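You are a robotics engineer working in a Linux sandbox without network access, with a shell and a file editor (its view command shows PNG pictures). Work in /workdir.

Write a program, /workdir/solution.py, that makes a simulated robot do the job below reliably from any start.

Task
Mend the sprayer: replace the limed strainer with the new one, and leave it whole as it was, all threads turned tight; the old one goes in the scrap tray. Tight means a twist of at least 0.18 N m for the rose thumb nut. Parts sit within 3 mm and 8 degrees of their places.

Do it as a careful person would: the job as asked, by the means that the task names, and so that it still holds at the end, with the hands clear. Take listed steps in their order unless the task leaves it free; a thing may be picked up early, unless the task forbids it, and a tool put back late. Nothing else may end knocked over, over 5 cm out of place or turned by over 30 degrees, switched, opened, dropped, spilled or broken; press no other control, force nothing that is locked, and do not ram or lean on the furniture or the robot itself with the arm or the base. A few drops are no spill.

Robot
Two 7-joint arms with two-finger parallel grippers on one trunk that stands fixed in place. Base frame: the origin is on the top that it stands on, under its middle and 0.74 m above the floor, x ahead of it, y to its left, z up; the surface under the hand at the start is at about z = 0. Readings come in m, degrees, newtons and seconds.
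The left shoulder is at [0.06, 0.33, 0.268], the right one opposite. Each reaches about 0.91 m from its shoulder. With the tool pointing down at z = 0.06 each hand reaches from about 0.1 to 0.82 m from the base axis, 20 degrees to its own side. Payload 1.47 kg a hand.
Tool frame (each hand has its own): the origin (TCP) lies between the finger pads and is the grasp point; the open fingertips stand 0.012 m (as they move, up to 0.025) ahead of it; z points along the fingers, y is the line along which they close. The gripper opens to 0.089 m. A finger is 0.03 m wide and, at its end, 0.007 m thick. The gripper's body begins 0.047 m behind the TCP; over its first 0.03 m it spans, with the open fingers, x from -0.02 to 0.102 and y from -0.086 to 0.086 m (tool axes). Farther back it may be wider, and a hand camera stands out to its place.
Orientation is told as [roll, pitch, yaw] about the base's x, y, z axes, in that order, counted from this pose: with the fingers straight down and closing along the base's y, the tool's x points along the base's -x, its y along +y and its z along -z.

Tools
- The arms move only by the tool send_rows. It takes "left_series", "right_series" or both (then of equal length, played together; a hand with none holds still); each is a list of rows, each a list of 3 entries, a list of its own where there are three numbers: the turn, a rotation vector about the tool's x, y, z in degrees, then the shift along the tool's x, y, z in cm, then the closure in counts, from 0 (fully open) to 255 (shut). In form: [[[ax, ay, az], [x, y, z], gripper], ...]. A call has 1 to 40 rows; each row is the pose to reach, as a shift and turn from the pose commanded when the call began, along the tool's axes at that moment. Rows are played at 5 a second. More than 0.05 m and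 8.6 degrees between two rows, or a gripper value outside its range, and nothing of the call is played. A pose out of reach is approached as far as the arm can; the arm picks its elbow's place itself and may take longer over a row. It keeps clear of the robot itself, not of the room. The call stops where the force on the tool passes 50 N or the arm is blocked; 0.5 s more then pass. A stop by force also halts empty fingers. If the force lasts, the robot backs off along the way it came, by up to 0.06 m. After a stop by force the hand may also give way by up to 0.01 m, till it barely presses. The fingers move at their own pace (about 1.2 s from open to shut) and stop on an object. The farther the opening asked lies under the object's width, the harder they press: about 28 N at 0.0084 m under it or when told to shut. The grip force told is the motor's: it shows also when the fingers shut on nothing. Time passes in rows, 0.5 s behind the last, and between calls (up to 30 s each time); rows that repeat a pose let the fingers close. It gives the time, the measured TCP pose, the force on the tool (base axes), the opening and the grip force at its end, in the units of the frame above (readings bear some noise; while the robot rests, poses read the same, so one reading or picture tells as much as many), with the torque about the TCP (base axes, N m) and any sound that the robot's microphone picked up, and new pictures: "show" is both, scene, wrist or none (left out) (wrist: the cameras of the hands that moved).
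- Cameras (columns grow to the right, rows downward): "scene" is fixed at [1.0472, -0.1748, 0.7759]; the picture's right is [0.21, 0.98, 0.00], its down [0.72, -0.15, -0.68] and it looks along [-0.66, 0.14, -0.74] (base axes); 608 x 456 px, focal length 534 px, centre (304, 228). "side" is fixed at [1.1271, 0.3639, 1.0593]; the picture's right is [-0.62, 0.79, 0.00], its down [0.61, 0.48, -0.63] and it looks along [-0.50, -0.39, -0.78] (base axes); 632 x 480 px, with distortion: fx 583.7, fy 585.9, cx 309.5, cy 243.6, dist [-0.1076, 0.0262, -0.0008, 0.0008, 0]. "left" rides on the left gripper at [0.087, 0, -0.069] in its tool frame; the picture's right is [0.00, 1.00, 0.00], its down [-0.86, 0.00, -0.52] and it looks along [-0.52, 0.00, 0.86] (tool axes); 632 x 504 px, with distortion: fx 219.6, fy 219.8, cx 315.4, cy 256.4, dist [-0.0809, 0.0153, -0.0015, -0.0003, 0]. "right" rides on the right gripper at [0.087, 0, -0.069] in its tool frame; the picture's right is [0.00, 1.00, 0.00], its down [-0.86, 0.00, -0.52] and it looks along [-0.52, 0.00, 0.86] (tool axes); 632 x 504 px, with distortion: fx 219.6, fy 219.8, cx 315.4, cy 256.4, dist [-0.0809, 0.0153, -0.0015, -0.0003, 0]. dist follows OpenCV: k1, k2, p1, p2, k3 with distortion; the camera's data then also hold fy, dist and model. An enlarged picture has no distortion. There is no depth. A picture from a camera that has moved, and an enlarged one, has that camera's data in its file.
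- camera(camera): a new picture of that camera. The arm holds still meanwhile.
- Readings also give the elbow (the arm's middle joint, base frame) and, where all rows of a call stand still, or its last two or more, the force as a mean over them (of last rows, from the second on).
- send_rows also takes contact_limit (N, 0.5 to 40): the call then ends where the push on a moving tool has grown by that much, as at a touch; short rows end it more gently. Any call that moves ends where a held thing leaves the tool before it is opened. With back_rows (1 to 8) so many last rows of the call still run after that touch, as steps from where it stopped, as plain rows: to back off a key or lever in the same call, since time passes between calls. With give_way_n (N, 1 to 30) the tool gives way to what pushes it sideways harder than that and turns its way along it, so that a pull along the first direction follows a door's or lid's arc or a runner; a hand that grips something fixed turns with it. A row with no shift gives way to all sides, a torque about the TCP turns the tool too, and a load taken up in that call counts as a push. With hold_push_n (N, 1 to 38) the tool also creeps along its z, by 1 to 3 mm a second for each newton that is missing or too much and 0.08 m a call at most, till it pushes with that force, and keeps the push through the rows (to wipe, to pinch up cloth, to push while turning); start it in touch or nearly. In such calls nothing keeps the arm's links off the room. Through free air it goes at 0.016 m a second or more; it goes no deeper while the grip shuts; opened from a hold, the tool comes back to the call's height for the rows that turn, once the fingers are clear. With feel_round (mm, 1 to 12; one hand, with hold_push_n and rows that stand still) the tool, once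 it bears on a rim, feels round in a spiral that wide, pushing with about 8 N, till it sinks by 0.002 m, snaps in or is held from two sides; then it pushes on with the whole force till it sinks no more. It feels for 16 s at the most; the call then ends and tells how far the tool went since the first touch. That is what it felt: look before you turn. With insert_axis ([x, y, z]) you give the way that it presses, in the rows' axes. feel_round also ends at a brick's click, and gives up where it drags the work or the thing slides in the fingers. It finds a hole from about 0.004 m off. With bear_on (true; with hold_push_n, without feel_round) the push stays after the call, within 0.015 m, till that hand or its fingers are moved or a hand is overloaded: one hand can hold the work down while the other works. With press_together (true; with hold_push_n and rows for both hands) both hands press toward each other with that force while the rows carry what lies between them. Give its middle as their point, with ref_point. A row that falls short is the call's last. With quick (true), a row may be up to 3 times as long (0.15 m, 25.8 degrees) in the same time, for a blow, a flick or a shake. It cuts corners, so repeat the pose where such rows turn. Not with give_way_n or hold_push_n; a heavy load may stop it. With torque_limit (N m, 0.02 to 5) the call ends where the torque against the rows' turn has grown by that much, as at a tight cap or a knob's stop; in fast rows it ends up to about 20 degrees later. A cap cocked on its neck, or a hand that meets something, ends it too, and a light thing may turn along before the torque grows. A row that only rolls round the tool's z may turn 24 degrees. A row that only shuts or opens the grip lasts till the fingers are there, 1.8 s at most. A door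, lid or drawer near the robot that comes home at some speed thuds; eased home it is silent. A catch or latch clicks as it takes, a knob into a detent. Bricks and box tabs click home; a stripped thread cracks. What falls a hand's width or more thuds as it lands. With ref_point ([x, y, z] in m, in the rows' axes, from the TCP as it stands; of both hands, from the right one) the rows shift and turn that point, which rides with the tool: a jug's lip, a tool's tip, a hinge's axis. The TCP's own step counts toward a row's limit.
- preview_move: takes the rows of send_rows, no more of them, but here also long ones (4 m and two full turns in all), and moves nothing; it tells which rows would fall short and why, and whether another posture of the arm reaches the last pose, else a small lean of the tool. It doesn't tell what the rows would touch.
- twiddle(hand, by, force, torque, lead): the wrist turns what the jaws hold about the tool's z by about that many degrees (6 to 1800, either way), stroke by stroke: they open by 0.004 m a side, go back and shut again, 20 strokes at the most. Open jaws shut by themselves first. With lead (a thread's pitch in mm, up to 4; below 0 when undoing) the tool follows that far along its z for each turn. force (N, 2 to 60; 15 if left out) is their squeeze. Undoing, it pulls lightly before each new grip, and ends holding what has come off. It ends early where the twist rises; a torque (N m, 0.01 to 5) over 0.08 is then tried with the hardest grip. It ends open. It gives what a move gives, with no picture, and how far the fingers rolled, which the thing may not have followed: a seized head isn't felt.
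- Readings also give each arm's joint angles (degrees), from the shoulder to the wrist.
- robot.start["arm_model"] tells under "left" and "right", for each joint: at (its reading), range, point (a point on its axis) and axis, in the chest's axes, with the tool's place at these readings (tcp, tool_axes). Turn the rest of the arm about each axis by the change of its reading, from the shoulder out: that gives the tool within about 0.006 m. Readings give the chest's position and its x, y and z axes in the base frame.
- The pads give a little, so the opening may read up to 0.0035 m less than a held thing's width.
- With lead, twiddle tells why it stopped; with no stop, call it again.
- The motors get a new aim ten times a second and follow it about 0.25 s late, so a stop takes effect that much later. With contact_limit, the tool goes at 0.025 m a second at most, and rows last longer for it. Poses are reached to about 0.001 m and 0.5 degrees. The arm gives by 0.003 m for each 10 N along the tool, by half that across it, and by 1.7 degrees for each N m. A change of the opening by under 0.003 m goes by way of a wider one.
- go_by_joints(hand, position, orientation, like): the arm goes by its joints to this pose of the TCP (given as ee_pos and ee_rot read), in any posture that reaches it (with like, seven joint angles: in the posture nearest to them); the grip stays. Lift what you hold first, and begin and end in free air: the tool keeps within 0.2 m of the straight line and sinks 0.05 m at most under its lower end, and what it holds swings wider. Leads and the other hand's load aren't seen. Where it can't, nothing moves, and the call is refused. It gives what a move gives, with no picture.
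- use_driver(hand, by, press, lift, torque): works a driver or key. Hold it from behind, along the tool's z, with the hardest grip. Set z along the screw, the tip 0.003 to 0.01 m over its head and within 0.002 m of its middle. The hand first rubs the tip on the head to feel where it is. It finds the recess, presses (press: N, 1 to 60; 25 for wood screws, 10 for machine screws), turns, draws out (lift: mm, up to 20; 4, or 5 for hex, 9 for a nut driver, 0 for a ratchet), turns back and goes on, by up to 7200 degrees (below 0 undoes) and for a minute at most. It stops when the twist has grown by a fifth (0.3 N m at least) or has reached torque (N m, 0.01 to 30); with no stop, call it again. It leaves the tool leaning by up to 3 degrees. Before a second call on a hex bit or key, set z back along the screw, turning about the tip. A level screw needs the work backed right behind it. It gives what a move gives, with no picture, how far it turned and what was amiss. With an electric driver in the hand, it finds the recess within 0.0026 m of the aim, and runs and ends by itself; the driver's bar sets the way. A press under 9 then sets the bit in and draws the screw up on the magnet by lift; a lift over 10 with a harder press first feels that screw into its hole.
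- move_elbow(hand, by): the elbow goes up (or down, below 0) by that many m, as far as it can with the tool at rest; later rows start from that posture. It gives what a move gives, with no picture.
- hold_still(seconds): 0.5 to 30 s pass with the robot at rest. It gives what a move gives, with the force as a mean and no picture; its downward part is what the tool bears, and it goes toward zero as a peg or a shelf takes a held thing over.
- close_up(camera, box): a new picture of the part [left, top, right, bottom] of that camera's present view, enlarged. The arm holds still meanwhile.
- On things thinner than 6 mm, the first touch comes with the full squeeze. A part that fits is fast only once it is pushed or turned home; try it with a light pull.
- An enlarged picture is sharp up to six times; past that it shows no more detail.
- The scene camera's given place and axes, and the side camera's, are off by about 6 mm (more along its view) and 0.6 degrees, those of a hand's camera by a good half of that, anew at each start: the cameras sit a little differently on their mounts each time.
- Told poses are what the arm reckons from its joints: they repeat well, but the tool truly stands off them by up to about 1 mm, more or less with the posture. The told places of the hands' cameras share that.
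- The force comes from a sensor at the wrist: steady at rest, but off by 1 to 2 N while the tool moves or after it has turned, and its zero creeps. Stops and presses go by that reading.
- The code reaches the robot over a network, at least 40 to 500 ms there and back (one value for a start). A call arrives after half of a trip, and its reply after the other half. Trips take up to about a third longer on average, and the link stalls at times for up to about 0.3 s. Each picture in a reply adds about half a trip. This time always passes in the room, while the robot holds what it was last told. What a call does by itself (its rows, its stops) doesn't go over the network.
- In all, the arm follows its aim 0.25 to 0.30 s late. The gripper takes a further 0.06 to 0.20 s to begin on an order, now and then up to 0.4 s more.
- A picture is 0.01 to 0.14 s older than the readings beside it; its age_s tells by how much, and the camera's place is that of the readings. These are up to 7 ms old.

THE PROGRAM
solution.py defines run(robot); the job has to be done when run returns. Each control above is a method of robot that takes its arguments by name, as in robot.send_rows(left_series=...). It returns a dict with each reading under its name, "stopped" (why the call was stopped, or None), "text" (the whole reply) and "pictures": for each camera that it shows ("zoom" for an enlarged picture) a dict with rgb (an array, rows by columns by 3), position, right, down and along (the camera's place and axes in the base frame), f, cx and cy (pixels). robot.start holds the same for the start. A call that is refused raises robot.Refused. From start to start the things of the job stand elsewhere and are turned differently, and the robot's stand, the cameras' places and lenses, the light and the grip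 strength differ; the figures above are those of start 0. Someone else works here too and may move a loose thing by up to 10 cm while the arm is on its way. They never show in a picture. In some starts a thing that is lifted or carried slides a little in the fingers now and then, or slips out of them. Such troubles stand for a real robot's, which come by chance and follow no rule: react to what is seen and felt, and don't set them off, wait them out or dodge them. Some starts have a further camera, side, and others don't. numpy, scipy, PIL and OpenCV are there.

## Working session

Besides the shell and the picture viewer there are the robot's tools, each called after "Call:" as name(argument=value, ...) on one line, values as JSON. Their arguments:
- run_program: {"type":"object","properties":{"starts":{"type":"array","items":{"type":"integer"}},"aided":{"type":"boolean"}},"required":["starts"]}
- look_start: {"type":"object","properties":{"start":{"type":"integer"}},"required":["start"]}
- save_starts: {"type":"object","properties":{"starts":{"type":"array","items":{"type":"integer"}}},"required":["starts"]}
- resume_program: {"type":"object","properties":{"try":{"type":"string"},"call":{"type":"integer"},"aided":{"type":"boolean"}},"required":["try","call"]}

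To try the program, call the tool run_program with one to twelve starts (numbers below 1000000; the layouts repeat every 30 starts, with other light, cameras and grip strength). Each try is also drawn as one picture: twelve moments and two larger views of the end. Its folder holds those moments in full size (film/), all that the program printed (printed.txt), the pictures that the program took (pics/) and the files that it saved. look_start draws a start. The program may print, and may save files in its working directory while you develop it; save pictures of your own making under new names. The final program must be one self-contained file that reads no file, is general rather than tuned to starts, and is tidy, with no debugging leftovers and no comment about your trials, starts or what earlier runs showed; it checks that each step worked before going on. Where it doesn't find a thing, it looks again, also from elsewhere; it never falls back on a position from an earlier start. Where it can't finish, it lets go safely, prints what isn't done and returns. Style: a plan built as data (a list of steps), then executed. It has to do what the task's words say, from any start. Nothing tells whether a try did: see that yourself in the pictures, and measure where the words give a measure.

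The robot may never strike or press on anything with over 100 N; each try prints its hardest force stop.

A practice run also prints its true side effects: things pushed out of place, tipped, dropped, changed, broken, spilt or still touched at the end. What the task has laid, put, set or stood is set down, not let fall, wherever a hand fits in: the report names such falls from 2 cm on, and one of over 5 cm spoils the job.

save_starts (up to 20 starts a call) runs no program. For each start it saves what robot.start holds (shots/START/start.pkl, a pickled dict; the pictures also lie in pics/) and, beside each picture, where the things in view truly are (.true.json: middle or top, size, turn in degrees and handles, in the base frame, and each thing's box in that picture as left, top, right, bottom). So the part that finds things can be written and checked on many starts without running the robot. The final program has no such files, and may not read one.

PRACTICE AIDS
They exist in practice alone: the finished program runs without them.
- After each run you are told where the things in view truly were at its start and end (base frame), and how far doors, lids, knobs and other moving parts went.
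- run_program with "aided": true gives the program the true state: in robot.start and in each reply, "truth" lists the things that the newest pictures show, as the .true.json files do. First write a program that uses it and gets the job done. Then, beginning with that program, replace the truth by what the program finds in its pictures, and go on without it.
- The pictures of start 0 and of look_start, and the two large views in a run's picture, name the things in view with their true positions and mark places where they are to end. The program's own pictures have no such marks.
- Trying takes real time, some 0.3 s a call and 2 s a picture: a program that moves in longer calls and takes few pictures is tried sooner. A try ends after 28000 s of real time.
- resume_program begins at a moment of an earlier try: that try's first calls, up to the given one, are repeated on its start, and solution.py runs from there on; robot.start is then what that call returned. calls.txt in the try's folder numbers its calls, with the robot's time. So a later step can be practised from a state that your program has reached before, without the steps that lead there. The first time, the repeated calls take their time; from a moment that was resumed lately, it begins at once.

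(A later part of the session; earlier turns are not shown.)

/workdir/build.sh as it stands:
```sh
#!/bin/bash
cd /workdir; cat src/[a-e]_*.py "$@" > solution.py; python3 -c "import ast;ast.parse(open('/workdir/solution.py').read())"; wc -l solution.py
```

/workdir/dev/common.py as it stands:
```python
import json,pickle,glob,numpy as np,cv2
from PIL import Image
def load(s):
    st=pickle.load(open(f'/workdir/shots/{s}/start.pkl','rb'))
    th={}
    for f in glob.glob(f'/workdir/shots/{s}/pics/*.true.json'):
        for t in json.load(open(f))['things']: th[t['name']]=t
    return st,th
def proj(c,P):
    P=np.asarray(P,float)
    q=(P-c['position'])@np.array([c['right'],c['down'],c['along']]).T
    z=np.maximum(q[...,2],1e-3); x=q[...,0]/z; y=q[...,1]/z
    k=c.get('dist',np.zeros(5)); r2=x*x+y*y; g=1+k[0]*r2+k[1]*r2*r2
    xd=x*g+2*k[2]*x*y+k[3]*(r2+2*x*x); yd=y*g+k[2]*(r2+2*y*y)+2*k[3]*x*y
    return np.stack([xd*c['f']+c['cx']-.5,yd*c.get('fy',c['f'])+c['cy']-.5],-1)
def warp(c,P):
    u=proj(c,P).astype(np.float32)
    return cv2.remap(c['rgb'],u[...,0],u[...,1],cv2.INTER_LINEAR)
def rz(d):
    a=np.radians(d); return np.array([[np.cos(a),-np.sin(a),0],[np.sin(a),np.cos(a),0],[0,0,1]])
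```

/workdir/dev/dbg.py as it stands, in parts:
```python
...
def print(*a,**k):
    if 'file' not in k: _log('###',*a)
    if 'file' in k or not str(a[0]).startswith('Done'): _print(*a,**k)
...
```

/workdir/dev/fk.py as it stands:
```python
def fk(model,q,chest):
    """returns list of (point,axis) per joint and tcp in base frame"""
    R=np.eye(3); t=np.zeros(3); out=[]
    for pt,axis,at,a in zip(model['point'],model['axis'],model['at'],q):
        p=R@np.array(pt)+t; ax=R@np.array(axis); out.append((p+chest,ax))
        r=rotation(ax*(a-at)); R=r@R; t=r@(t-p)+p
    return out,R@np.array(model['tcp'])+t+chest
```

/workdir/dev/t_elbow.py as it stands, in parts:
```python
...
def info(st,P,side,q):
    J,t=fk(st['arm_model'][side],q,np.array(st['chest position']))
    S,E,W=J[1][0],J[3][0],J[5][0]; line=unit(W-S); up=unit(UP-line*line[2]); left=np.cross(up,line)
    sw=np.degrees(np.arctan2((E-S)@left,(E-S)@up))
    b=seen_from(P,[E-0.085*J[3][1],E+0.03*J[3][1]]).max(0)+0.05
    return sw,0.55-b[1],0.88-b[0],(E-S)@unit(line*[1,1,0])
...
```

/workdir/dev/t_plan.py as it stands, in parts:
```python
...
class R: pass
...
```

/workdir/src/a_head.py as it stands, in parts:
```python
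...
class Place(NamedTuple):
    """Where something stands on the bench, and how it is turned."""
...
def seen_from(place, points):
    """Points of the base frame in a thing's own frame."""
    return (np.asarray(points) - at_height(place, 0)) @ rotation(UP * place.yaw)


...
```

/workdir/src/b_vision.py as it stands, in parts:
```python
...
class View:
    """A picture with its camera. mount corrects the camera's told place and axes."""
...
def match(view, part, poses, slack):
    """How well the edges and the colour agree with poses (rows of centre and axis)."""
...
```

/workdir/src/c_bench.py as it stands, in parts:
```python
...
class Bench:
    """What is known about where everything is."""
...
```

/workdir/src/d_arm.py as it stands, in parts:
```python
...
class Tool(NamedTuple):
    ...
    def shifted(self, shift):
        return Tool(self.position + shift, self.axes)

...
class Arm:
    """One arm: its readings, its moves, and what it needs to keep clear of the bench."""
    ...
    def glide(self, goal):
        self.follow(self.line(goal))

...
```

```bash
cd /workdir && cat > /tmp/v2.py <<'EOF'
import sys; runs=sys.argv[1:]; sys.argv=['x','010_start2']
exec(open('dev/t_elbow.py').read())
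for spec in runs:
    run,a,b=spec.split(':')
    s=int(run.split('start')[1])%30; st,th=load(s); R=th['spray rose']; P=Place(*R['centre'][:2],R['yaw']+90); last=None
    print(run,np.round(st['left_joint angles']),np.round(st['right_joint angles']))
    for l in open(f'runs/{run}/log.txt'):
        m=re.match(r'\[(\d+) [\d.]+\] +([lr]) (\w+).*? (\[[^]]*\]) (\[[^]]*\]).* q (\[[^]]*\])',l)
        if m and int(a)<=int(m[1])<=int(b):
            q=np.array(eval(m[6]))
            if last is None or np.abs(q-last).max()>4: print(m[1],m[2],m[3],np.round(eval(m[4]),2),np.round(eval(m[5])),q,np.round(info(st,P,{'l':'left','r':'right'}[m[2]],q)[0])); last=q
EOF
python3 /tmp/v2.py 008_start16:0:34 008_start16:60:260 010_start7:0:44 | sed 's/  */ /g'
```

```text
010_start2 l 1 swivel [4.] range 4.0 4.0 wall 0.081 1.167 back -0.009
010_start2 r 177 swivel [-7. 0. -0. -1. 3. -0. -1. 0. 0. -1. -1.] range -7.0 6.0 wall 0.636 0.874 back -0.069
008_start16 [ 46. -12. -7. 104. -2. 88. -141.] [ 64. -38. -25. 118. -15. 97. -138.]
4 l 9 [0.33 0.26 0.6 ] [ 0. 0. 30.] [ 36 -12 -15 61 -4 130 -131] 9.0
6 r 9 [ 0.5 -0.05 0.21] [ -0. 0. -12.] [ 65 14 -36 105 8 64 -141] 9.0
11 r 12 [ 0.5 -0.05 0.16] [ -0. 0. -102.] [ 76 20 -48 110 18 58 -58] 15.0
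15 r 12 [ 0.5 -0.05 0.22] [ -0. 0. 168.] [ 91 23 -67 105 23 67 29] 23.0
20 r 12 [ 0.5 -0.05 0.16] [ 0. 0. 77.] [ 96 41 -77 107 43 69 106] 42.0
29 r 10 [ 0.5 -0.05 0.14] [ -0. 0. 122.] [ 92 35 -69 111 38 61 64] 34.0
30 r 11 [ 0.5 -0.05 0.14] [ 0. -0. -12.] [ 61 18 -31 113 11 52 -143] 9.0
33 r 13 [ 0.5 -0.05 0.14] [-0. -0. 77.] [ 95 42 -75 110 45 65 105] 42.0
34 r 13 [ 0.5 -0.05 0.14] [ 0. 0. -13.] [ 60 18 -30 113 11 52 -143] 9.0
008_start16 [ 46. -12. -7. 104. -2. 88. -141.] [ 64. -38. -25. 118. -15. 97. -138.]
60 r 1 [ 0.5 -0.05 0.14] [ 0. -0. -12.] [ 55 16 -25 113 8 53 -141] 7.0
61 r 13 [ 0.5 -0.05 0.14] [ 0. -0. 77.] [ 91 33 -68 111 36 60 111] 32.0
62 r 13 [ 0.5 -0.05 0.14] [ -0. -0. -13.] [ 54 16 -23 113 8 53 -140] 6.0
68 r 7 [ 0.38 -0.07 0.07] [ 0. 0. -6.] [ 57 6 -18 140 3 34 -138] 2.0
70 r 11 [ 0.38 -0.07 0.03] [-0. -0. -6.] [ 60 12 -20 141 8 28 -141] 4.0
72 r 3 [ 0.38 -0.07 0.08] [ 0. -0. -6.] [ 60 4 -21 140 2 36 -136] 1.0
76 r 5 [ 0.5 -0.05 0.16] [ 0. 0. -12.] [ 53 14 -22 111 7 56 -140] 5.0
80 r 14 [ 0.5 -0.05 0.11] [ 0. 0. -13.] [ 54 20 -23 114 10 48 -142] 8.0
82 r 14 [ 0.5 -0.05 0.17] [ 0. 0. -13.] [ 54 14 -23 110 6 57 -140] 6.0
86 r 7 [ 0.5 -0.21 0.07] [ 0. -0. -30.] [ 46 14 -31 131 12 38 -143] 7.0
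88 r 11 [ 0.5 -0.21 0.03] [ 0. -0. -30.] [ 43 20 -27 131 17 32 -147] 9.0
90 r 3 [ 0.5 -0.21 0.08] [ 0. -0. -30.] [ 45 12 -30 131 10 39 -142] 6.0
94 r 7 [ 0.53 -0.06 0.16] [ -0. 30. -12.] [ 33 41 -17 70 26 98 -153] 11.0
98 r 14 [ 0.51 -0.05 0.11] [ -0. 30. -12.] [ 36 38 -16 83 26 87 -154] 10.0
100 r 13 [ 0.51 -0.05 0.18] [ -0. 30. -12.] [ 36 35 -18 78 25 95 -152] 11.0
104 r 37 [ 0.85 -0.13 0.08] [ 0. 30. -166.] [ 33 72 -41 52 53 40 -21] 39.0
114 r 3 [ 0.83 -0.13 0.08] [ 0. 30. -165.] [ 36 66 -39 61 53 37 -24] 35.0
118 r 23 [ 0.3 -0.15 0.08] [ 0. 0. -143.] [ 154 40 -111 159 50 50 -37] 38.0
122 r 12 [ 0.29 -0.15 0.03] [ 0. 0. -143.] [145 30 -96 161 56 36 -38] 30.0
124 r 2 [ 0.29 -0.15 0.06] [ 0. 0. -143.] [ 154 36 -107 161 53 45 -37] 35.0
126 r 9 [ 0.5 -0.05 0.17] [ -0. 0. -147.] [ 94 33 -72 109 35 65 -25] 33.0
130 r 24 [ 0.5 -0.05 0.15] [ 0. 2. -147.] [ 94 34 -72 112 38 60 -26] 34.0
131 r 2 [ 0.5 -0.05 0.11] [ 0. 1. -147.] [ 91 37 -66 113 41 56 -28] 34.0
136 r 3 [ 0.5 -0.05 0.17] [ 0. 1. -147.] [ 95 31 -72 110 34 62 -24] 31.0
140 r 7 [ 0.5 -0.21 0.08] [ 0. -0. -164.] [ 84 32 -72 128 42 50 -30] 31.0
144 r 12 [ 0.5 -0.21 0.03] [ 0. -0. -165.] [ 77 36 -61 128 49 44 -34] 31.0
146 r 2 [ 0.5 -0.21 0.06] [ 0. 0. -165.] [ 82 34 -68 129 45 47 -32] 31.0
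148 r 8 [ 0.5 -0.05 0.17] [ 0. 0. -148.] [ 94 32 -72 109 34 65 -23] 32.0
152 r 26 [ 0.5 -0.05 0.11] [ 0. -0. -148.] [ 89 37 -64 112 40 57 -27] 33.0
156 r 4 [ 0.5 -0.05 0.17] [ 0. 0. -148.] [ 93 32 -71 109 34 64 -23] 32.0
160 r 6 [ 0.38 -0.07 0.08] [ -0. 0. -126.] [116 18 -76 139 28 40 -36] 18.0
164 r 12 [ 0.38 -0.07 0.03] [ -0. 0. -126.] [101 24 -59 139 39 34 -43] 20.0
166 r 2 [ 0.38 -0.07 0.06] [ -0. 0. -126.] [110 20 -69 139 32 38 -39] 19.0
168 r 4 [ 0.38 -0.07 0.13] [ -0. 0. -126.] [137 17 -99 137 23 48 -32] 18.0
175 r 11 [ 0.41 -0.1 0.08] [ 0. -0. 147.] [114 35 -82 135 47 50 32] 35.0
183 r 12 [ 0.4 -0.08 0.03] [ 0. -0. 147.] [108 38 -70 135 55 45 30] 35.0
185 r 2 [ 0.4 -0.08 0.06] [ 0. 0. 147.] [113 36 -77 136 50 48 34] 35.0
189 r 1 [ 0.38 -0.09 0.07] [ 0. 0. 149.] [122 34 -84 140 48 48 33] 34.0
190 r 6 [ 0.38 -0.09 0.04] [ 0. 0. 150.] [116 35 -76 140 52 44 30] 34.0
193 r 3 [ 0.38 -0.09 0.08] [ -0. 0. 149.] [124 33 -86 140 46 48 34] 33.0
195 r 5 [ 0.41 -0.11 0.08] [ -0. -30. 149.] [ 77 32 -62 121 50 78 18] 28.0
199 r 12 [ 0.38 -0.1 0.03] [ 0. -30. 151.] [ 78 36 -58 125 55 73 14] 30.0
201 r 2 [ 0.38 -0.1 0.06] [ -0. -30. 151.] [ 81 31 -61 125 51 74 17] 27.0
206 r 29 [ 0.37 -0.08 0.07] [ 0. 60. -141.] [ 144 50 -78 166 175 46 -121] 50.0
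207 r 6 [ 0.37 -0.08 0.05] [ 1. 60. -140.] [150 75 -67 165 176 49 -92] 76.0
219 r 9 [ 0.36 -0.08 0.07] [ -0. 60. -163.] [155 76 -66 152 164 15 -65] 73.0
220 r 6 [ 0.36 -0.08 0.04] [ -0. 60. -163.] [154 82 -60 150 166 16 -60] 77.0
223 r 3 [ 0.34 -0.08 0.07] [ -0. 60. -163.] [161 75 -65 155 163 12 -61] 72.0
225 r 18 [ 0.38 -0.07 0.08] [ -0. 0. -126.] [122 30 -84 137 42 48 -46] 30.0
229 r 13 [ 0.38 -0.07 0.03] [ -0. 0. -126.] [111 33 -68 138 52 41 -51] 30.0
231 r 2 [ 0.38 -0.07 0.06] [ -0. 0. -126.] [118 30 -77 138 46 44 -47] 29.0
233 r 7 [ 0.5 -0.05 0.17] [ -0. -0. -132.] [ 95 35 -74 108 37 66 -40] 35.0
249 r 7 [ 0.5 -0.05 0.14] [ -0. -0. -12.] [ 78 22 -50 112 20 55 -150] 17.0
250 r 13 [ 0.5 -0.05 0.14] [-0. -0. 78.] [ 98 59 -88 108 61 79 96] 62.0
251 r 13 [ 0.5 -0.05 0.14] [ -0. -0. -12.] [ 78 22 -49 112 20 55 -149] 17.0
252 r 13 [ 0.5 -0.05 0.14] [-0. 0. 77.] [ 98 60 -88 108 61 79 96] 63.0
253 r 13 [ 0.5 -0.05 0.14] [ -0. -0. -12.] [ 78 22 -49 112 21 55 -149] 17.0
254 r 13 [ 0.5 -0.05 0.14] [-0. 0. 77.] [ 98 60 -88 108 61 79 96] 63.0
255 r 13 [ 0.5 -0.05 0.14] [ -0. -0. -12.] [ 78 22 -49 112 20 54 -149] 17.0
256 r 13 [ 0.5 -0.05 0.14] [-0. -0. 77.] [ 98 60 -88 108 61 79 96] 63.0
257 r 13 [ 0.5 -0.05 0.14] [ 0. -0. -12.] [ 78 22 -49 112 21 54 -150] 17.0
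258 r 13 [ 0.5 -0.05 0.14] [-0. 0. 77.] [ 98 60 -88 108 62 79 96] 63.0
259 r 13 [ 0.5 -0.05 0.14] [ -0. 0. -12.] [ 78 23 -50 112 21 55 -150] 18.0
260 r 13 [ 0.5 -0.05 0.14] [ 0. 0. 78.] [ 98 60 -88 108 61 79 96] 63.0
010_start7 [ 58. -40. -22. 120. -14. 98. -140.] [ 53. -17. -15. 121. -4. 75. -140.]
4 r 10 [ 0.37 -0.15 0.39] [-0. -0. -9.] [ 43 -22 -9 111 -4 91 -137] -6.0
14 r 7 [ 0.33 -0.26 0.6 ] [ 0. -0. -30.] [ 36 -12 -14 61 -4 130 -131] -9.0
16 l 11 [0.6 0.05 0.21] [ 0. 0. 18.] [ 52 31 -34 82 17 72 -145] -18.0
21 l 12 [0.59 0.05 0.16] [ 0. -0. 108.] [ 63 38 -48 87 29 68 -62] -28.0
25 l 12 [0.59 0.05 0.21] [ 0. 0. -162.] [ 71 44 -65 82 39 79 23] -42.0
30 l 12 [0.6 0.05 0.16] [ 0. 0. -72.] [ 76 55 -75 85 54 80 106] -55.0
38 l 13 [0.6 0.05 0.14] [ 0. 0. 18.] [ 52 36 -31 88 20 62 -147] -18.0
39 l 10 [0.6 0.05 0.14] [ 0. 0. 62.] [ 57 38 -39 88 25 64 -105] -23.0
40 l 11 [0.6 0.05 0.14] [ 0. -0. -72.] [ 75 58 -73 86 56 78 105] -56.0
43 l 13 [0.6 0.05 0.14] [ 0. 0. 17.] [ 51 35 -31 88 20 62 -147] -18.0
44 l 13 [0.6 0.05 0.14] [ 0. -0. -72.] [ 75 58 -73 86 56 78 105] -56.0
```

```bash
cd /workdir && Q=1 W=260 ./lg 010_start6 134 212 | grep -v fit_tray | cut -c1-260 | awk '/preview/{c++; if(c%5!=1) next} {print}'
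```

```text
[134 198.5] tray_has_moved -> False .6s
[134 198.5] ### Done: put the limed strainer in the scrap tray.
[136 203.8] r 18 [.2313 -.2495 .0813] [-.3 15.3 -15.5] F [1.3 .3 .4] Mz .02 w .042 .0 q [160 41 -138 170 37 64 -176]
[136 203.8] TRUTH {new strainer: ([.199 -.29 .011] 0 84.0)}
[136 203.8] hover_for new strainer -> (164.5116 15) .0s
[137 205.0] r hold [.2316 -.2494 .0813] [-.3 15.2 -15.4] F [1.2 .5 .2] Mz .03 w .042 .0 q [160 41 -138 169 37 64 -176]
[137 205.0] TRUTH {new strainer: ([.185 -.332 .011] 0 81.0)}
[138 205.0] fit_resting right new strainer -> Fit([ .2009 -.225 .012 ] [ 1. .02 -0. ] e=.07 c=.02) 1.7s
[142 205.0] fit_resting right new strainer -> Fit([ .1854 -.331 .011 ] [0. 0. 1.] e=.47 c=.84) .1s
[144 213.5] r 26 [.2075 -.3086 .0763] [.4 -30.0 -136.0] F [2.4 2.5 1.7] Mz -.01 w .042 .0 q [139 66 -104 165 42 82 -62]
[144 213.5] hover_for new strainer -> (44.5278 -30) .0s
[145 214.6] r hold [.2075 -.3087 .0763] [.3 -30.0 -135.8] F [2.3 2.4 1.8] Mz -.01 w .042 .2 q [139 66 -104 165 42 82 -62]
[146 214.6] fit_resting right new strainer -> Fit([ .185 -.3316 .011 ] [0. 0. 1.] e=.40 c=.85) 1.9s
[147 217.5] r 1 [.2075 -.3087 .0764] [.4 -30.0 -135.8] F [2.4 2.4 1.7] Mz -.01 w .042 .0 q [139 66 -104 165 42 82 -62]
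[148 220.6] r 12 contact=4 [.1897 -.3276 .0326] [.3 -30.0 -135.9] F [.0 .0 .1] Mz .01 w .042 .1 q [138 62 -93 170 51 74 -63]
[149 222.0] r 1 [.1896 -.3275 .0326] [.3 -30.0 -135.3] F [-.1 -.1 -.1] Mz .01 w .0236 25.1 q [139 62 -93 170 51 73 -64]
[150 223.8] r 6 contact=10 [.1894 -.3273 .0629] [.3 -30.0 -135.3] F [.0 .0 -.2] Mz .0 w .0236 24.9 q [142 66 -103 170 44 80 -64]
[150 223.8] TRUTH {new strainer: ([.185 -.332 .041] 0 81.0)}
[151 225.0] r hold [.1894 -.3274 .0627] [.3 -30.0 -135.3] F [.0 .2 -.1] Mz .0 w .0236 24.8 q [142 66 -103 170 44 80 -64]
[152 225.0] fit_held right new strainer -> Fit([ .1835 -.3336 .0404] [-0. 0. 1.] e=.36 c=.34) .4s
[152 225.0] inspect_load -> True ([.0038 .0001 .0236] [-.5 -0. -.866]) .4s
[157 229.6] r 10 [.3285 -.2474 .0786] [-.5 -30.1 -162.6] F [.0 -.2 .1] Mz -.02 w .0236 24.5 q [101 58 -90 135 46 90 -43]
[157 229.6] TRUTH {new strainer: ([.323 -.249 .057] 1 54.0)}
[158 230.8] r hold [.3281 -.2476 .0786] [-.5 -30.0 -162.6] F [.0 .0 .0] Mz .0 w .0236 24.9 q [101 58 -90 135 46 90 -43]
[158 230.8] TRUTH {new strainer: ([.322 -.249 .057] 1 54.0)}
[159 230.8] fit_held right new strainer -> Fit([ .3201 -.2502 .0563] [ 0. -.01 1. ] e=.37 c=.31) .4s
[159 230.8] inspect_load -> True ([.0039 .0003 .0236] [-.5 -0. -.866]) .4s
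[160 233.4] r 7 contact=3 [.3275 -.2476 .0456] [-.1 -29.8 -162.8] F [-.1 .0 -.1] Mz .0 w .0236 24.9 q [99 59 -84 136 49 85 -43]
[160 233.4] TRUTH {new strainer: ([.322 -.249 .024] 1 54.0)}
[161 235.8] r 11 contact=3 [.3279 -.2473 .0325] [-.1 -29.8 -162.8] F [.1 .1 .7] Mz .02 w .0236 24.7 q [98 60 -82 136 51 84 -44] STOP9
[161 235.8] TRUTH {new strainer: ([.322 -.249 .011] 1 54.0)}
[162 237.0] r hold [.3278 -.2473 .0325] [-.1 -29.8 -162.8] F [.3 .1 .5] Mz .01 w .0236 24.9 q [98 60 -82 136 51 84 -44]
[163 237.0] fit_held right new strainer -> Fit([ .3201 -.25 .0101] [-0. -0. 1.] e=.36 c=.32) .3s
[163 237.0] inspect_load -> True ([.004 .0003 .0235] [-.5 0. -.866]) .3s
[164 238.7] r 1 [.3278 -.2473 .0325] [-.1 -29.8 -162.8] F [.2 .1 .0] Mz .01 w .042 .0 q [98 60 -82 136 51 84 -44]
[164 238.7] TRUTH {new strainer: ([.322 -.249 .011] 0 54.0)}
[165 239.9] r 3 [.3396 -.2438 .0813] [-.1 -29.7 -162.8] F [-.1 .1 -.4] Mz .0 w .042 .0 q [99 58 -89 133 45 90 -42]
[167 241.4] r 4 [.3195 -.2499 .0776] [.3 -.1 -162.9] F [.7 -.9 -.7] Mz .0 w .042 .0 q [130 64 -106 161 66 71 -48]
[167 241.4] hover_for new strainer -> (17.104 0) .0s
[168 242.6] r hold [.3196 -.2496 .0776] [.3 -.2 -162.8] F [.7 -.9 -.7] Mz .0 w .042 .1 q [130 64 -106 161 66 71 -48]
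[169 242.6] fit_resting right new strainer -> Fit([ .3218 -.2489 .011 ] [0. 0. 1.] e=.48 c=.80) .1s
[170 243.7] r 1 [.3221 -.2482 .0776] [.3 -.2 -162.8] F [.8 -1.1 -.8] Mz .0 w .042 .0 q [130 64 -106 161 66 71 -48]
[171 246.7] r 12 contact=4 [.3219 -.249 .0294] [.0 .0 -162.9] F [.0 .0 .2] Mz .0 w .042 .1 q [125 62 -93 162 77 64 -52]
[172 248.1] r 1 [.3219 -.2489 .0294] [.0 .0 -162.9] F [-.2 .1 .0] Mz .01 w .0236 25.1 q [125 62 -93 162 77 64 -52]
[173 249.9] r 6 contact=10 [.3214 -.2492 .06] [.0 .0 -162.8] F [.0 .1 .0] Mz -.01 w .0204 1.0 q [128 63 -102 162 70 68 -49]
[173 249.9] TRUTH {new strainer: ([.335 -.241 .011] 0 67.0)}
[174 251.1] r hold [.3212 -.2491 .0597] [.0 .0 -162.9] F [.1 .0 .0] Mz -.01 w .0139 .1 q [128 63 -102 162 70 68 -49]
[174 251.1] ### Setback while trying to put the new strainer on the stud: the new strainer left the fingers.
[175 252.3] r 1 [.3212 -.2492 .0596] [.0 .0 -162.9] F [.1 .1 -.1] Mz .0 w .042 .0 q [128 63 -102 162 70 68 -49]
[176 253.8] r 4 [.3216 -.2494 .1295] [.0 .1 -162.9] F [.0 .2 -.2] Mz -.01 w .042 .0 q [132 67 -118 158 57 78 -46]
[177 255.0] r hold [.3216 -.2495 .1292] [.0 .0 -162.9] F [.0 .2 .0] Mz -.01 w .042 .2 q [132 67 -117 158 57 78 -46]
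[181 255.0] fit_resting right new strainer -> Fit([ .3355 -.2415 .011 ] [0. 0. 1.] e=.48 c=.88) .1s
[183 256.8] r 2 [.3356 -.2414 .0791] [-.1 -.3 -162.2] F [.1 .1 -.1] Mz .0 w .042 .1 q [127 62 -104 158 66 70 -48]
[183 256.8] hover_for new strainer -> (17.8033 0) .0s
[184 258.0] r hold [.3354 -.2414 .0792] [.0 -.2 -162.2] F [-.2 .0 -.2] Mz .0 w .042 .0 q [127 62 -104 158 66 70 -48]
[185 258.0] fit_resting right new strainer -> Fit([ .3355 -.2414 .011 ] [0. 0. 1.] e=.49 c=.86) .1s
[186 259.0] r 1 [.3354 -.2414 .0792] [.0 -.2 -162.2] F [.0 .0 -.1] Mz .0 w .042 .2 q [127 62 -104 158 66 70 -48]
[187 262.0] r 12 contact=4 [.3354 -.241 .0289] [-.1 -.2 -162.2] F [.0 .1 .2] Mz -.01 w .042 .1 q [122 60 -92 158 76 63 -52]
[188 263.4] r 1 [.3353 -.241 .0287] [-.1 -.2 -162.2] F [-.1 .0 .2] Mz .0 w .0236 24.1 q [122 60 -92 158 76 63 -52]
[189 265.3] r 6 contact=10 [.3351 -.2416 .059] [.0 -.2 -162.2] F [.1 -.1 -.2] Mz .0 w .0236 24.4 q [125 61 -100 158 70 67 -49]
[189 265.3] TRUTH {new strainer: ([.335 -.241 .041] 0 67.0)}
[190 266.4] r hold [.3351 -.2415 .0588] [.0 -.2 -162.2] F [.0 .0 -.1] Mz .0 w .0236 24.5 q [125 61 -100 158 70 67 -49]
[191 266.4] fit_held right new strainer -> Fit([ .3338 -.2418 .0394] [-0. -0. 1.] e=.46 c=.83) .2s
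[191 266.4] inspect_load -> True ([-.0012 -.0001 .0194] [-.0035 0. -1. ]) .3s
[192 266.4] preview right hand would fall short: row 14 15 16 (row 14: joint 1 2 at its end (1 is at the shoulder); short by .008 m and .0 degrees; another posture of the arm reaches the last pose)
[197 266.4] preview right hand would fall short: row 15 16 17 (row 15: joint 1 2 at its end (1 is at the shoulder); short by .008 m and .0 degrees; another posture of the arm reaches the last pose)
[202 266.4] preview right hand would fall short: row 14 15 16 (row 14: joint 1 2 at its end (1 is at the shoulder); short by .009 m and .0 degrees; another posture of the arm reaches the last pose)
[207 266.4] preview right hand would fall short: row 15 16 17 (row 15: joint 1 2 at its end (1 is at the shoulder); short by .007 m and .0 degrees; another posture of the arm reaches the last pose)
[209 266.4] ### Setback while trying to put the new strainer on the stud: the new strainer cannot be brought over the stud.
[212 266.4] preview right hand would fall short: row 16 17 18 (row 16: joint 1 2 at its end (1 is at the shoulder); short by .009 m and .0 degrees; another posture of the arm reaches the last pose)
```

View /workdir/runs/010_start6/film.png

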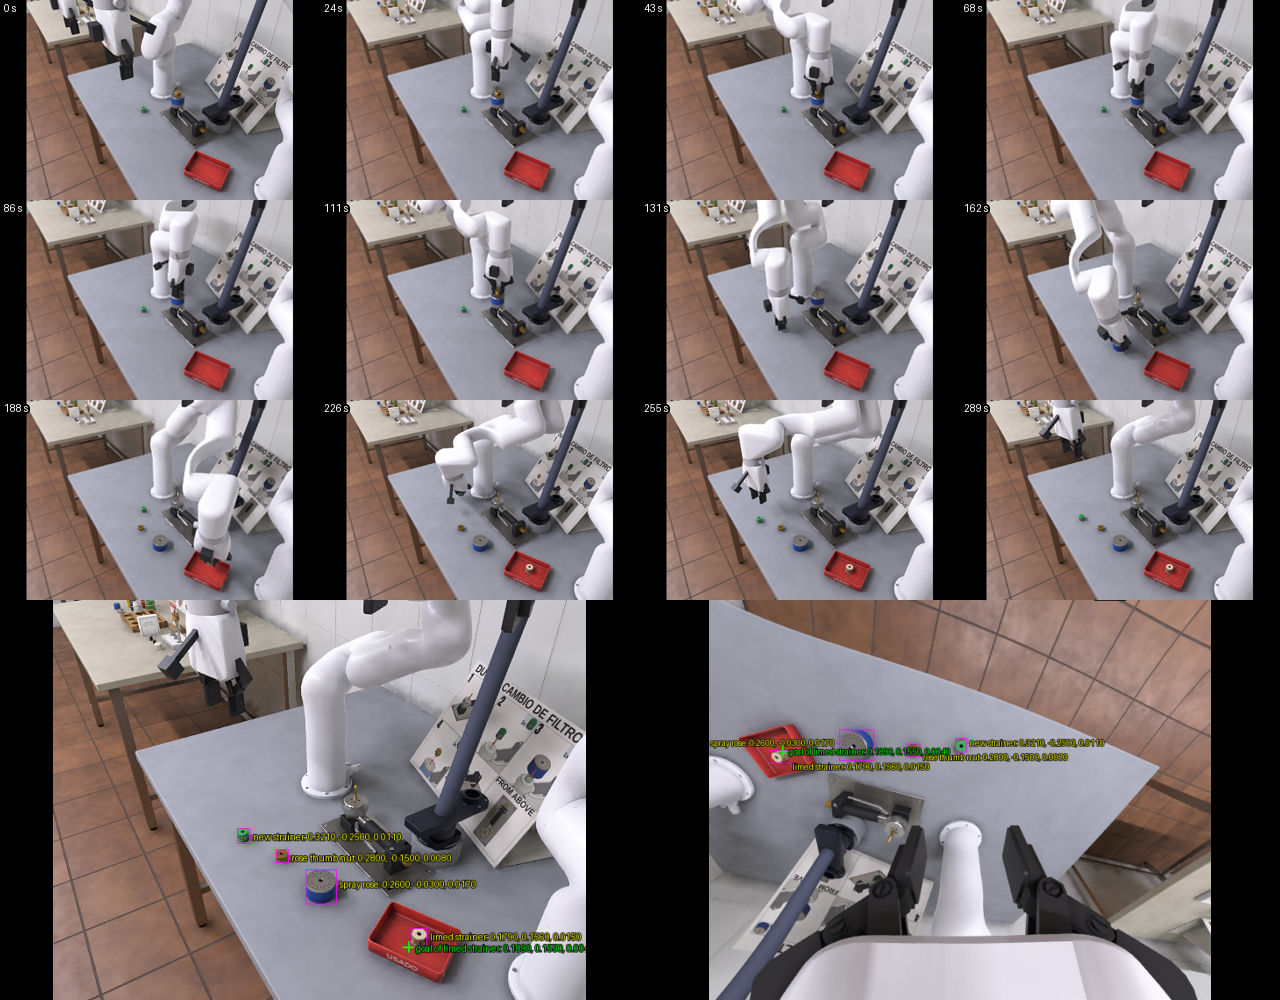

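```bash
cd /workdir && cat dev/resume.py dev/e5.py; cat runs/010_start6/state.txt | sed -n 5p | cut -c1-600; grep -nE "^ *(19[01]|22|21)\b" runs/010_start6/calls.txt | cut -c1-150
```

```text
def _make_job(robot,S):
    pics={}
    for c in S['gains']: pics[c]=robot.camera(camera=c)['pictures'][c]
    robot.start=dict(robot.hold_still(seconds=0.5),pictures=pics)
    job=Job(robot); b=job.bench; P={p.name:p for p in (OLD,NEW,ROSE,NUT)}
    job.arm=job.arms[S['side']]; robot.h=S['side']
    b.stud=np.array(S['stud']); b.handle=S['handle']; b.leaflet=Place(*S['leaflet']); b.tray=Place(*S['tray'])
    b.on_stud=[P[n] for n in S['on']]; b.loose={P[n]:Pose(*np.array(v)) for n,v in S['loose'].items()}
    job.eyes.mounts[S['side']]=np.array(S['mount']); job.rolls=tuple(S['rolls']); job.arm.opening=S['opening']
    job.eyes.gains={k:np.array(v,np.float32) for k,v in S['gains'].items()}; job.overviews=job.eyes.first_views()
    return job

_STATE={'n': 122, 'what': 'put the limed strainer in the scrap tray', 'side': 'right', 'stud': [0.3996069329314756, -0.049331737367516365, 0.0], 'handle': 2.0, 'leaflet': [0.5717000000000007, 0.11390000000000074, 13.25], 'tray': [0.6757500000000008, -0.035999999999999234, -4.0], 'on': [], 'loose': {'new strainer': [[0.26598494918978355, 0.0618237297445765, 0.01100000000000001], [0.0, 0.0, 1.0]], 'thumb nut': [[0.2807263798788343, -0.049754596927469426, 0.01100000000000001], [0.0, 0.0, 1.0]], 'rose': [[0.3996282530010416, -0.20992857060352652, 0.016499999999999987], [0.0, 0.0, 1.0]], 'limed strainer': [[0.6749738504869861, -0.035062110341869526, 0.015000000000000013], [0.0, 0.0, 1.0]]}, 'mount': [-0.004180801734776352, -0.0027962736840373564, 0.003972340746323795, 0.45549159507169074, 0.1943403763960085, 0.1899977067021473], 'rolls': [-135, 135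], 'opening': 0.041999999999999996, 'gains': {'scene': [0.9944444298744202, 0.9979674220085144, 1.0102564096450806], 'right': [1.0075757503509521, 0.997245192527771, 0.9939024448394775], 'left': [1.0044742822647095, 1.0199429988861084, 0.9724137783050537], 'side': [0.988980770111084, 1.0037037134170532, 1.0064724683761597]}}
def run(robot):
    robot=_Proxy(robot); job=_make_job(robot,_STATE); arm=job.arm
    for part in (NUT,ROSE,NEW):
        job.pick_up(part)
        up=Tool(np.array([0.52,-0.2,0.4]),tool_axes(0.0))
        print(arm.travel(up))
        try: arm.glide(Tool(np.array([0.68,-0.2,0.5]),tool_axes(0.0,90)))
        except Setback as e: print(e)
        job.inspect_load()
        for cam in ('scene','side'):
            v=job.eyes.zoom(cam,job.load_pose().centre,part.radius+0.025)
            refine(v,part,job.load_pose(),np.eye(3),())
        arm.glide(up)
        job.put_on_bench()
{'n': 134, 'what': 'put the limed strainer in the scrap tray', 'side': 'right', 'stud': [0.09984872785622322, -0.14990071686368986, 0.0], 'handle': 90.0, 'leaflet': [-0.1303999999999996, -0.09439999999999933, 72.5], 'tray': [0.18675000000000055, 0.15500000000000086, 117.0], 'on': [], 'loose': {'new strainer': [[0.21256606875934284, -0.24364155455904277, 0.01100000000000001], [0.0, 0.0, 1.0]], 'thumb nut': [[0.2800817422148808, -0.14995529894481183, 0.01050000000000001], [0.0, 0.0, 1.0]], 'rose': [[0.2504902953265343, -0.029112718830871482, 0.016549999999999954], [0.0, 0.0, 1.0]], 'limed strain
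21:21 28.1 s hold_still
22:22 28.1 s close_up
190:190 266.4 s hold_still
191:191 266.5 s close_up
```

```bash
cd /workdir && cat > dev/e6.py <<'EOF'

def run(robot):
    def show(r): print(r['time'],r['right_ee_pos'],r['right_ee_rot'],r['right_elbow'],np.round(r['right_joint angles']),r['right_width'],r['right_finger_force'],[l for l in r['text'].split('\n') if not l.startswith(('left_','right_','chest','time'))])
    show(robot.hold_still(seconds=0.5))
    for by in (0.05,0.2,0.2):
        try: show(robot.move_elbow(hand='right',by=by))
        except robot.Refused as e: print('refused',e)
    r=robot.hold_still(seconds=0.5); robot.start=r
    arm=Arm(robot,'right',Bench()); arm.opening=0.0145
    arm.glide(arm.aim.shifted(np.array([0.1,0,0.1]))); show(arm.reading)
    for by in (0.2,0.2):
        try: show(robot.move_elbow(hand='right',by=by))
        except robot.Refused as e: print('refused',e)
EOF
./build.sh dev/e6.py
```

```text
1755 solution.py
```

Call:
resume_program(try="runs/010_start6", call=191)

```text
start 6: the program ran to its end; ended at 277 s after 8 calls; force stops 0; side effects: gun strainer is still touched; picture: runs/011_start6/film.png
truly, at the start (base frame, m): new strainer middle [0.214, -0.248, 0.011], turned 89.0 degrees; spray rose middle [0.1, -0.15, 0.092], turned 0.0 degrees; rose thumb nut middle [0.1, -0.15, 0.116], turned 0.0 degrees; gun scrap top [0.189, 0.155, 0.004], turned 118.0 degrees
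truly, at the end (base frame, m): new strainer middle [0.435, -0.241, 0.141], turned 67.0 degrees; spray rose middle [0.26, -0.03, 0.017], turned -22.0 degrees; rose thumb nut middle [0.28, -0.15, 0.008], turned -128.0 degrees; limed strainer middle [0.179, 0.156, 0.015], turned -1.0 degrees; gun scrap top [0.189, 0.155, 0.004], turned 118.0 degrees
267.6 [0.3351, -0.2413, 0.0587] [0.0, -0.2, -162.2] [-0.0439, -0.0941, 0.4171] [ 125.   61. -100.  158.   70.   67.  -49.] 0.0236 24.6 []
268.7 [0.3349, -0.2413, 0.0586] [0.0, -0.2, -162.2] [-0.037, -0.12, 0.4549] [ 128.   52. -101.  159.   65.   59.  -46.] 0.0236 24.5 []
270.2 [0.3354, -0.241, 0.0588] [-0.1, -0.2, -162.2] [0.0129, -0.261, 0.5541] [ 153.   21. -129.  164.   30.   34.  -21.] 0.0236 24.7 ['right hand out of reach, approached as far as the arm can: row 1']
271.3 [0.3355, -0.241, 0.0591] [-0.1, -0.2, -162.2] [0.0208, -0.285, 0.56] [ 164.   18. -142.  164.   21.   32.  -15.] 0.0236 24.7 ['right hand out of reach, approached as far as the arm can: row 1']
274.6 [0.4353, -0.2418, 0.1589] [-0.1, -0.2, -162.2] [0.046, -0.2729, 0.5598] [ 145.   16. -133.  140.   14.   52.  -16.] 0.0236 24.6 ["right joints allow a turn about the tool's z of: [220.0, -160.0]"]
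275.9 [0.435, -0.2413, 0.1591] [-0.1, -0.2, -162.2] [0.053, -0.31, 0.5651] [ 172.   11. -159.  140.    5.   51.   -9.] 0.0236 24.1 ['right hand out of reach, approached as far as the arm can: row 1']
276.8 [0.435, -0.2411, 0.1595] [0.0, -0.2, -162.2] [0.053, -0.31, 0.5651] [ 172.   12. -159.  140.    5.   51.   -9.] 0.0236 24.2 ['right hand out of reach, approached as far as the arm can: row 1']
```

```bash
cd /workdir && python3 /tmp/v2.py 010_start6:0:36 010_start6:68:140 010_start17:0:40 010_start17:70:200 | sed 's/  */ /g'
```

```text
010_start2 l 1 swivel [4.] range 4.0 4.0 wall 0.081 1.167 back -0.009
010_start2 r 177 swivel [-7. 0. -0. -1. 3. -0. -1. 0. 0. -1. -1.] range -7.0 6.0 wall 0.636 0.874 back -0.069
010_start6 [ 39. 1. 7. 89. -0. 90. -134.] [-65. -23. 29. 118. 11. 83. 141.]
4 l 11 [0.33 0.26 0.6 ] [-0. -0. 31.] [ 25 -12 -7 62 -2 130 -132] 4.0
6 r 22 [ 0.09 -0.15 0.22] [ 0. -0. 124.] [ 31 -78 32 162 31 94 96] 65.0
11 r 12 [ 0.09 -0.15 0.17] [ 0. -0. -145.] [ 60 -67 19 171 18 75 28] 29.0
15 r 12 [ 0.09 -0.15 0.22] [ 0. 0. -56.] [ 83 -65 -3 164 -2 81 -42] -6.0
20 r 12 [ 0.09 -0.15 0.16] [ 0. 0. 35.] [ 106 -70 -25 171 -24 78 -113] -39.0
27 r 7 [ 0.1 -0.15 0.14] [-0. 0. 33.] [ 102 -68 -28 175 -27 72 -113] -37.0
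28 r 13 [ 0.1 -0.15 0.14] [ 0. 0. 122.] [ 47 -71 33 174 32 75 108] 46.0
29 r 10 [ 0.1 -0.15 0.14] [ 0. 0. 167.] [ 56 -66 24 175 23 71 71] 32.0
30 r 11 [ 0.1 -0.15 0.14] [ 0. 0. 32.] [ 103 -68 -28 175 -27 73 -112] -37.0
33 r 13 [ 0.1 -0.15 0.14] [ -0. 0. 122.] [ 47 -71 34 174 33 76 108] 47.0
34 r 13 [ 0.1 -0.15 0.14] [ 0. -0. 33.] [ 102 -68 -28 175 -27 73 -113] -37.0
010_start6 [ 39. 1. 7. 89. -0. 90. -134.] [-65. -23. 29. 118. 11. 83. 141.]
71 r 9 [ 0.28 -0.15 0.07] [ 0. -0. -6.] [ 90 -32 -59 163 -42 43 -105] -28.0
74 r 7 [ 0.28 -0.15 0.04] [-0. -0. -6.] [ 96 -22 -66 164 -41 32 -106] -20.0
75 r 11 [ 0.28 -0.15 0.03] [ 0. -0. -6.] [ 100 -18 -70 165 -39 27 -107] -17.0
79 r 3 [ 0.28 -0.15 0.08] [ 0. -0. -6.] [ 89 -33 -57 163 -41 44 -105] -28.0
83 r 7 [ 0.12 -0.14 0.17] [ 0. 15. 33.] [ 107 -54 -39 161 -20 77 -123] -40.0
87 r 14 [ 0.11 -0.15 0.11] [ 0. 15. 33.] [ 106 -51 -45 169 -24 66 -122] -38.0
89 r 14 [ 0.11 -0.15 0.18] [ 0. 15. 33.] [ 107 -58 -37 161 -18 81 -120] -43.0
96 r 9 [ 0.27 -0.03 0.08] [ 0. 15. 11.] [ 153 -15 -102 139 -7 49 -134] -15.0
99 r 7 [ 0.27 -0.03 0.04] [ 0. 15. 11.] [ 162 -22 -113 140 -15 44 -129] -20.0
100 r 11 [ 0.27 -0.03 0.03] [ 0. 15. 11.] [ 163 -25 -115 140 -20 43 -126] -23.0
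104 r 3 [ 0.27 -0.03 0.08] [ 0. 15. 11.] [ 151 -19 -101 138 -12 51 -131] -19.0
112 r 7 [ 0.12 -0.14 0.17] [ 0. 15. 32.] [ 107 -54 -39 160 -20 78 -122] -41.0
116 r 14 [ 0.11 -0.15 0.11] [ 0. 15. 32.] [ 106 -51 -44 168 -24 67 -122] -38.0
118 r 13 [ 0.11 -0.15 0.17] [ 0. 15. 32.] [ 106 -57 -36 161 -18 80 -121] -41.0
122 r 12 [0.19 0.16 0.08] [ 0. 15. 31.] [ 115 38 -52 104 41 70 -166] 29.0
127 r 11 [0.19 0.16 0.03] [ 0. 15. 31.] [ 113 43 -49 105 45 66 -168] 31.0
131 r 3 [0.19 0.16 0.08] [ 0. 15. 31.] [ 114 39 -52 103 41 71 -166] 30.0
136 r 18 [ 0.23 -0.25 0.08] [ -0. 15. -16.] [ 160 41 -138 170 37 64 -176] 28.0
010_start17 [-50. -31. 23. 125. 12. 84. 149.] [ 34. 12. 9. 89. -2. 79. -137.]
4 r 14 [ 0.33 -0.26 0.6 ] [ -0. 0. -30.] [ 20 -11 -4 61 -1 130 -134] -2.0
6 l 11 [0.24 0.18 0.21] [ 0. 0. -84.] [ -2 -60 32 157 28 80 107] -44.0
11 l 12 [0.24 0.18 0.16] [ 0. -0. -174.] [ 21 -49 17 165 15 63 32] -17.0
15 l 12 [0.24 0.18 0.21] [-0. 0. 96.] [ 42 -50 -3 159 -2 71 -43] 4.0
20 l 12 [0.24 0.18 0.17] [-0. 0. 6.] [ 62 -50 -23 165 -20 65 -118] 23.0
27 l 7 [0.25 0.18 0.14] [0. 0. 6.] [ 62 -45 -25 167 -21 57 -118] 21.0
29 l 10 [0.25 0.18 0.14] [-0. -0. 51.] [ 54 -43 -16 168 -14 55 -79] 13.0
30 l 11 [0.25 0.18 0.14] [ -0. -0. -84.] [ 8 -48 33 167 28 60 113] -29.0
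33 l 13 [0.25 0.18 0.14] [0. 0. 6.] [ 63 -45 -26 167 -21 58 -118] 22.0
34 l 13 [0.25 0.18 0.14] [ 0. 0. -84.] [ 8 -49 34 166 28 60 112] -31.0
37 l 13 [0.25 0.18 0.14] [-0. 0. 6.] [ 63 -46 -25 167 -21 58 -118] 22.0
38 l 13 [0.25 0.18 0.14] [ 0. -0. -84.] [ 8 -49 34 166 29 61 112] -31.0
010_start17 [-50. -31. 23. 125. 12. 84. 149.] [ 34. 12. 9. 89. -2. 79. -137.]
71 l 8 [0.41 0.24 0.07] [ 0. 0. -60.] [-26 -5 41 151 6 33 131] -3.0
74 l 7 [0.41 0.24 0.04] [ 0. 0. -60.] [-26 2 41 152 -4 26 138] 1.0
75 l 11 [0.41 0.24 0.03] [ 0. 0. -60.] [-26 6 39 152 -10 24 142] 4.0
79 l 3 [0.41 0.24 0.08] [ 0. 0. -60.] [-25 -6 41 151 7 34 130] -4.0
83 l 8 [0.25 0.18 0.16] [ 0. 0. -84.] [ 6 -53 32 163 27 67 111] -34.0
87 l 14 [0.25 0.18 0.11] [ -0. 0. -84.] [ 7 -44 38 169 33 53 111] -28.0
89 l 14 [0.25 0.18 0.17] [ -0. 0. -84.] [ 6 -53 31 162 26 69 111] -33.0
96 l 8 [0.33 0.36 0.08] [ -0. 0. -39.] [-29 -25 28 168 19 37 122] -12.0
99 l 7 [0.33 0.36 0.04] [ 0. 0. -39.] [-31 -17 30 169 18 27 123] -8.0
104 l 3 [0.33 0.36 0.08] [ 0. 0. -39.] [-29 -27 27 167 19 38 121] -12.0
108 l 8 [0.25 0.18 0.17] [ 0. 0. -84.] [ 6 -52 32 162 27 68 111] -33.0
112 l 14 [0.25 0.18 0.11] [ -0. 0. -84.] [ 6 -45 38 169 32 54 111] -29.0
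114 l 13 [0.25 0.18 0.17] [ -0. 0. -84.] [ 5 -53 32 162 27 69 111] -34.0
118 l 18 [ 0.1 -0.14 0.14] [ -0. -0. 163.] [ 28 14 59 123 -15 51 79] 12.0
131 l 28 [ 0.25 -0.11 0.08] [ 0. -30. 43.] [ 30 38 55 109 -55 80 -26] 31.0
135 l 12 [ 0.27 -0.09 0.03] [ 0. -30. 43.] [ 29 41 51 112 -59 74 -25] 31.0
141 l 27 [ 0.11 -0.15 0.08] [ -0. -30. 140.] [ 35 43 51 100 -13 74 50] 32.0
150 l 11 [ 0.1 -0.15 0.04] [ 0. -30. 139.] [ 38 49 49 99 -16 70 50] 35.0
154 l 3 [ 0.11 -0.16 0.08] [ 0. -30. 139.] [ 37 46 50 95 -14 76 50] 34.0
159 l 29 [0.3 0.23 0.08] [ -0. -0. -158.] [ -9 -33 38 168 30 43 24] -21.0
163 l 12 [0.3 0.22 0.03] [ 0. 0. -159.] [-12 -17 45 169 29 26 26] -12.0
165 l 6 [0.3 0.22 0.06] [ 0. 0. -159.] [ -9 -26 41 168 30 36 25] -17.0
169 l 7 [0.25 0.18 0.18] [ 0. 0. -174.] [ 4 -54 32 162 28 69 20] -35.0
173 l 24 [0.25 0.18 0.12] [ 0. 0. -174.] [ 5 -47 39 168 34 56 20] -32.0
177 l 3 [0.25 0.18 0.17] [ 0. 0. -175.] [ 5 -54 33 163 28 68 20] -35.0
181 l 7 [0.33 0.36 0.08] [ -0. -0. -129.] [-32 -27 30 167 22 39 30] -14.0
185 l 12 [0.33 0.36 0.03] [ -0. 0. -129.] [-35 -13 34 169 19 23 32] -7.0
187 l 7 [0.33 0.36 0.06] [ -0. 0. -129.] [-32 -22 32 168 21 33 31] -12.0
191 l 9 [0.25 0.18 0.17] [ -0. 0. -174.] [ 3 -54 34 162 29 69 19] -36.0
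195 l 26 [0.25 0.18 0.11] [ 0. 0. -174.] [ 4 -45 41 169 35 54 19] -31.0
199 l 4 [0.25 0.18 0.17] [ 0. 0. -174.] [ 4 -54 34 163 29 68 20] -36.0
```

```bash
cd /workdir && cat > /tmp/v3.py <<'EOF'
import sys,time; sys.path.insert(0,'dev')
from common import load
exec(open('src/a_head.py').read()+open('src/b_vision.py').read())
np.set_printoptions(precision=3,suppress=True,linewidth=200)
st,th=load(1); R=th['spray rose']; P=Place(*R['centre'][:2],R['yaw']+90)
view=View('scene',st['pictures']['scene'],np.ones(3),np.zeros(6)); k=view.size[0]/608
def back(px,z=0):
    d=view.axes@np.r_[(np.array(px)*k-view.middle)/view.focal,1]; return view.origin+d*(z-view.origin[2])/d[2]
print(seen_from(P,[back((1712-1216,290),-0.74),back((1822-1216,337),-0.74)]))
EOF
python3 /tmp/v3.py; cat dev/t_plan.py
```

```text
[[ 1.077 -0.215 -0.74 ]
 [ 1.11  -0.614 -0.74 ]]
import sys,time,glob; sys.path.insert(0,'dev')
from common import load
exec(''.join(open(f).read() for f in sorted(glob.glob('src/[a-e]_*.py'))))
np.set_printoptions(precision=3,suppress=True)
class R: pass
for s in map(int,sys.argv[1:]):
    st,th=load(s); t=time.time(); r=R(); r.start=st
    j=Job(r); b=j.bench
    b.stud=at_height(th['spray rose']['centre'],0); b.handle=th['spray rose']['yaw']+90
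    G=th['gun scrap']; b.tray=Place(*G['top'][:2],G['yaw'])
    b.leaflet=find_leaflet(j.overviews,b.stud)[0]
    b.loose[NEW]=Pose(np.array(th['new strainer']['centre']),UP)
    t=time.time(); j.choose_arm(); t=time.time()-t
    b.on_stud=[]
    g=j.grasps(j.arm,NEW,b.loose[NEW]); rl=j.free_rolls(j.arm)[0]
    sp=j.free_spots(NUT); b.loose[NUT]=Pose(sp[0][1]+.01*UP,UP); sp2=j.free_spots(ROSE)
    go=j.grasps(j.arm,OLD,Pose(j.seated(OLD),UP),OLD.seat)
    P=Place(*b.stud[:2],b.handle)
    print(s,j.arm.side,'rolls',rl[[0,-1]],'new',np.round([g[0][0],wrap(g[0][1]-j.arm.bearing(b.loose[NEW].centre)),g[0][2]],1) if g else None,'old',np.round(go[0][:3:2],1) if go else None,'tray',np.round(j.tray_tilt(j.arm),1),'spots',len(sp),seen_from(P,sp[0][1])[:2],round(sp[0][0],1),len(sp2),seen_from(P,sp2[0][1])[:2],round(sp2[0][0],1),'t',round(t,1))
```

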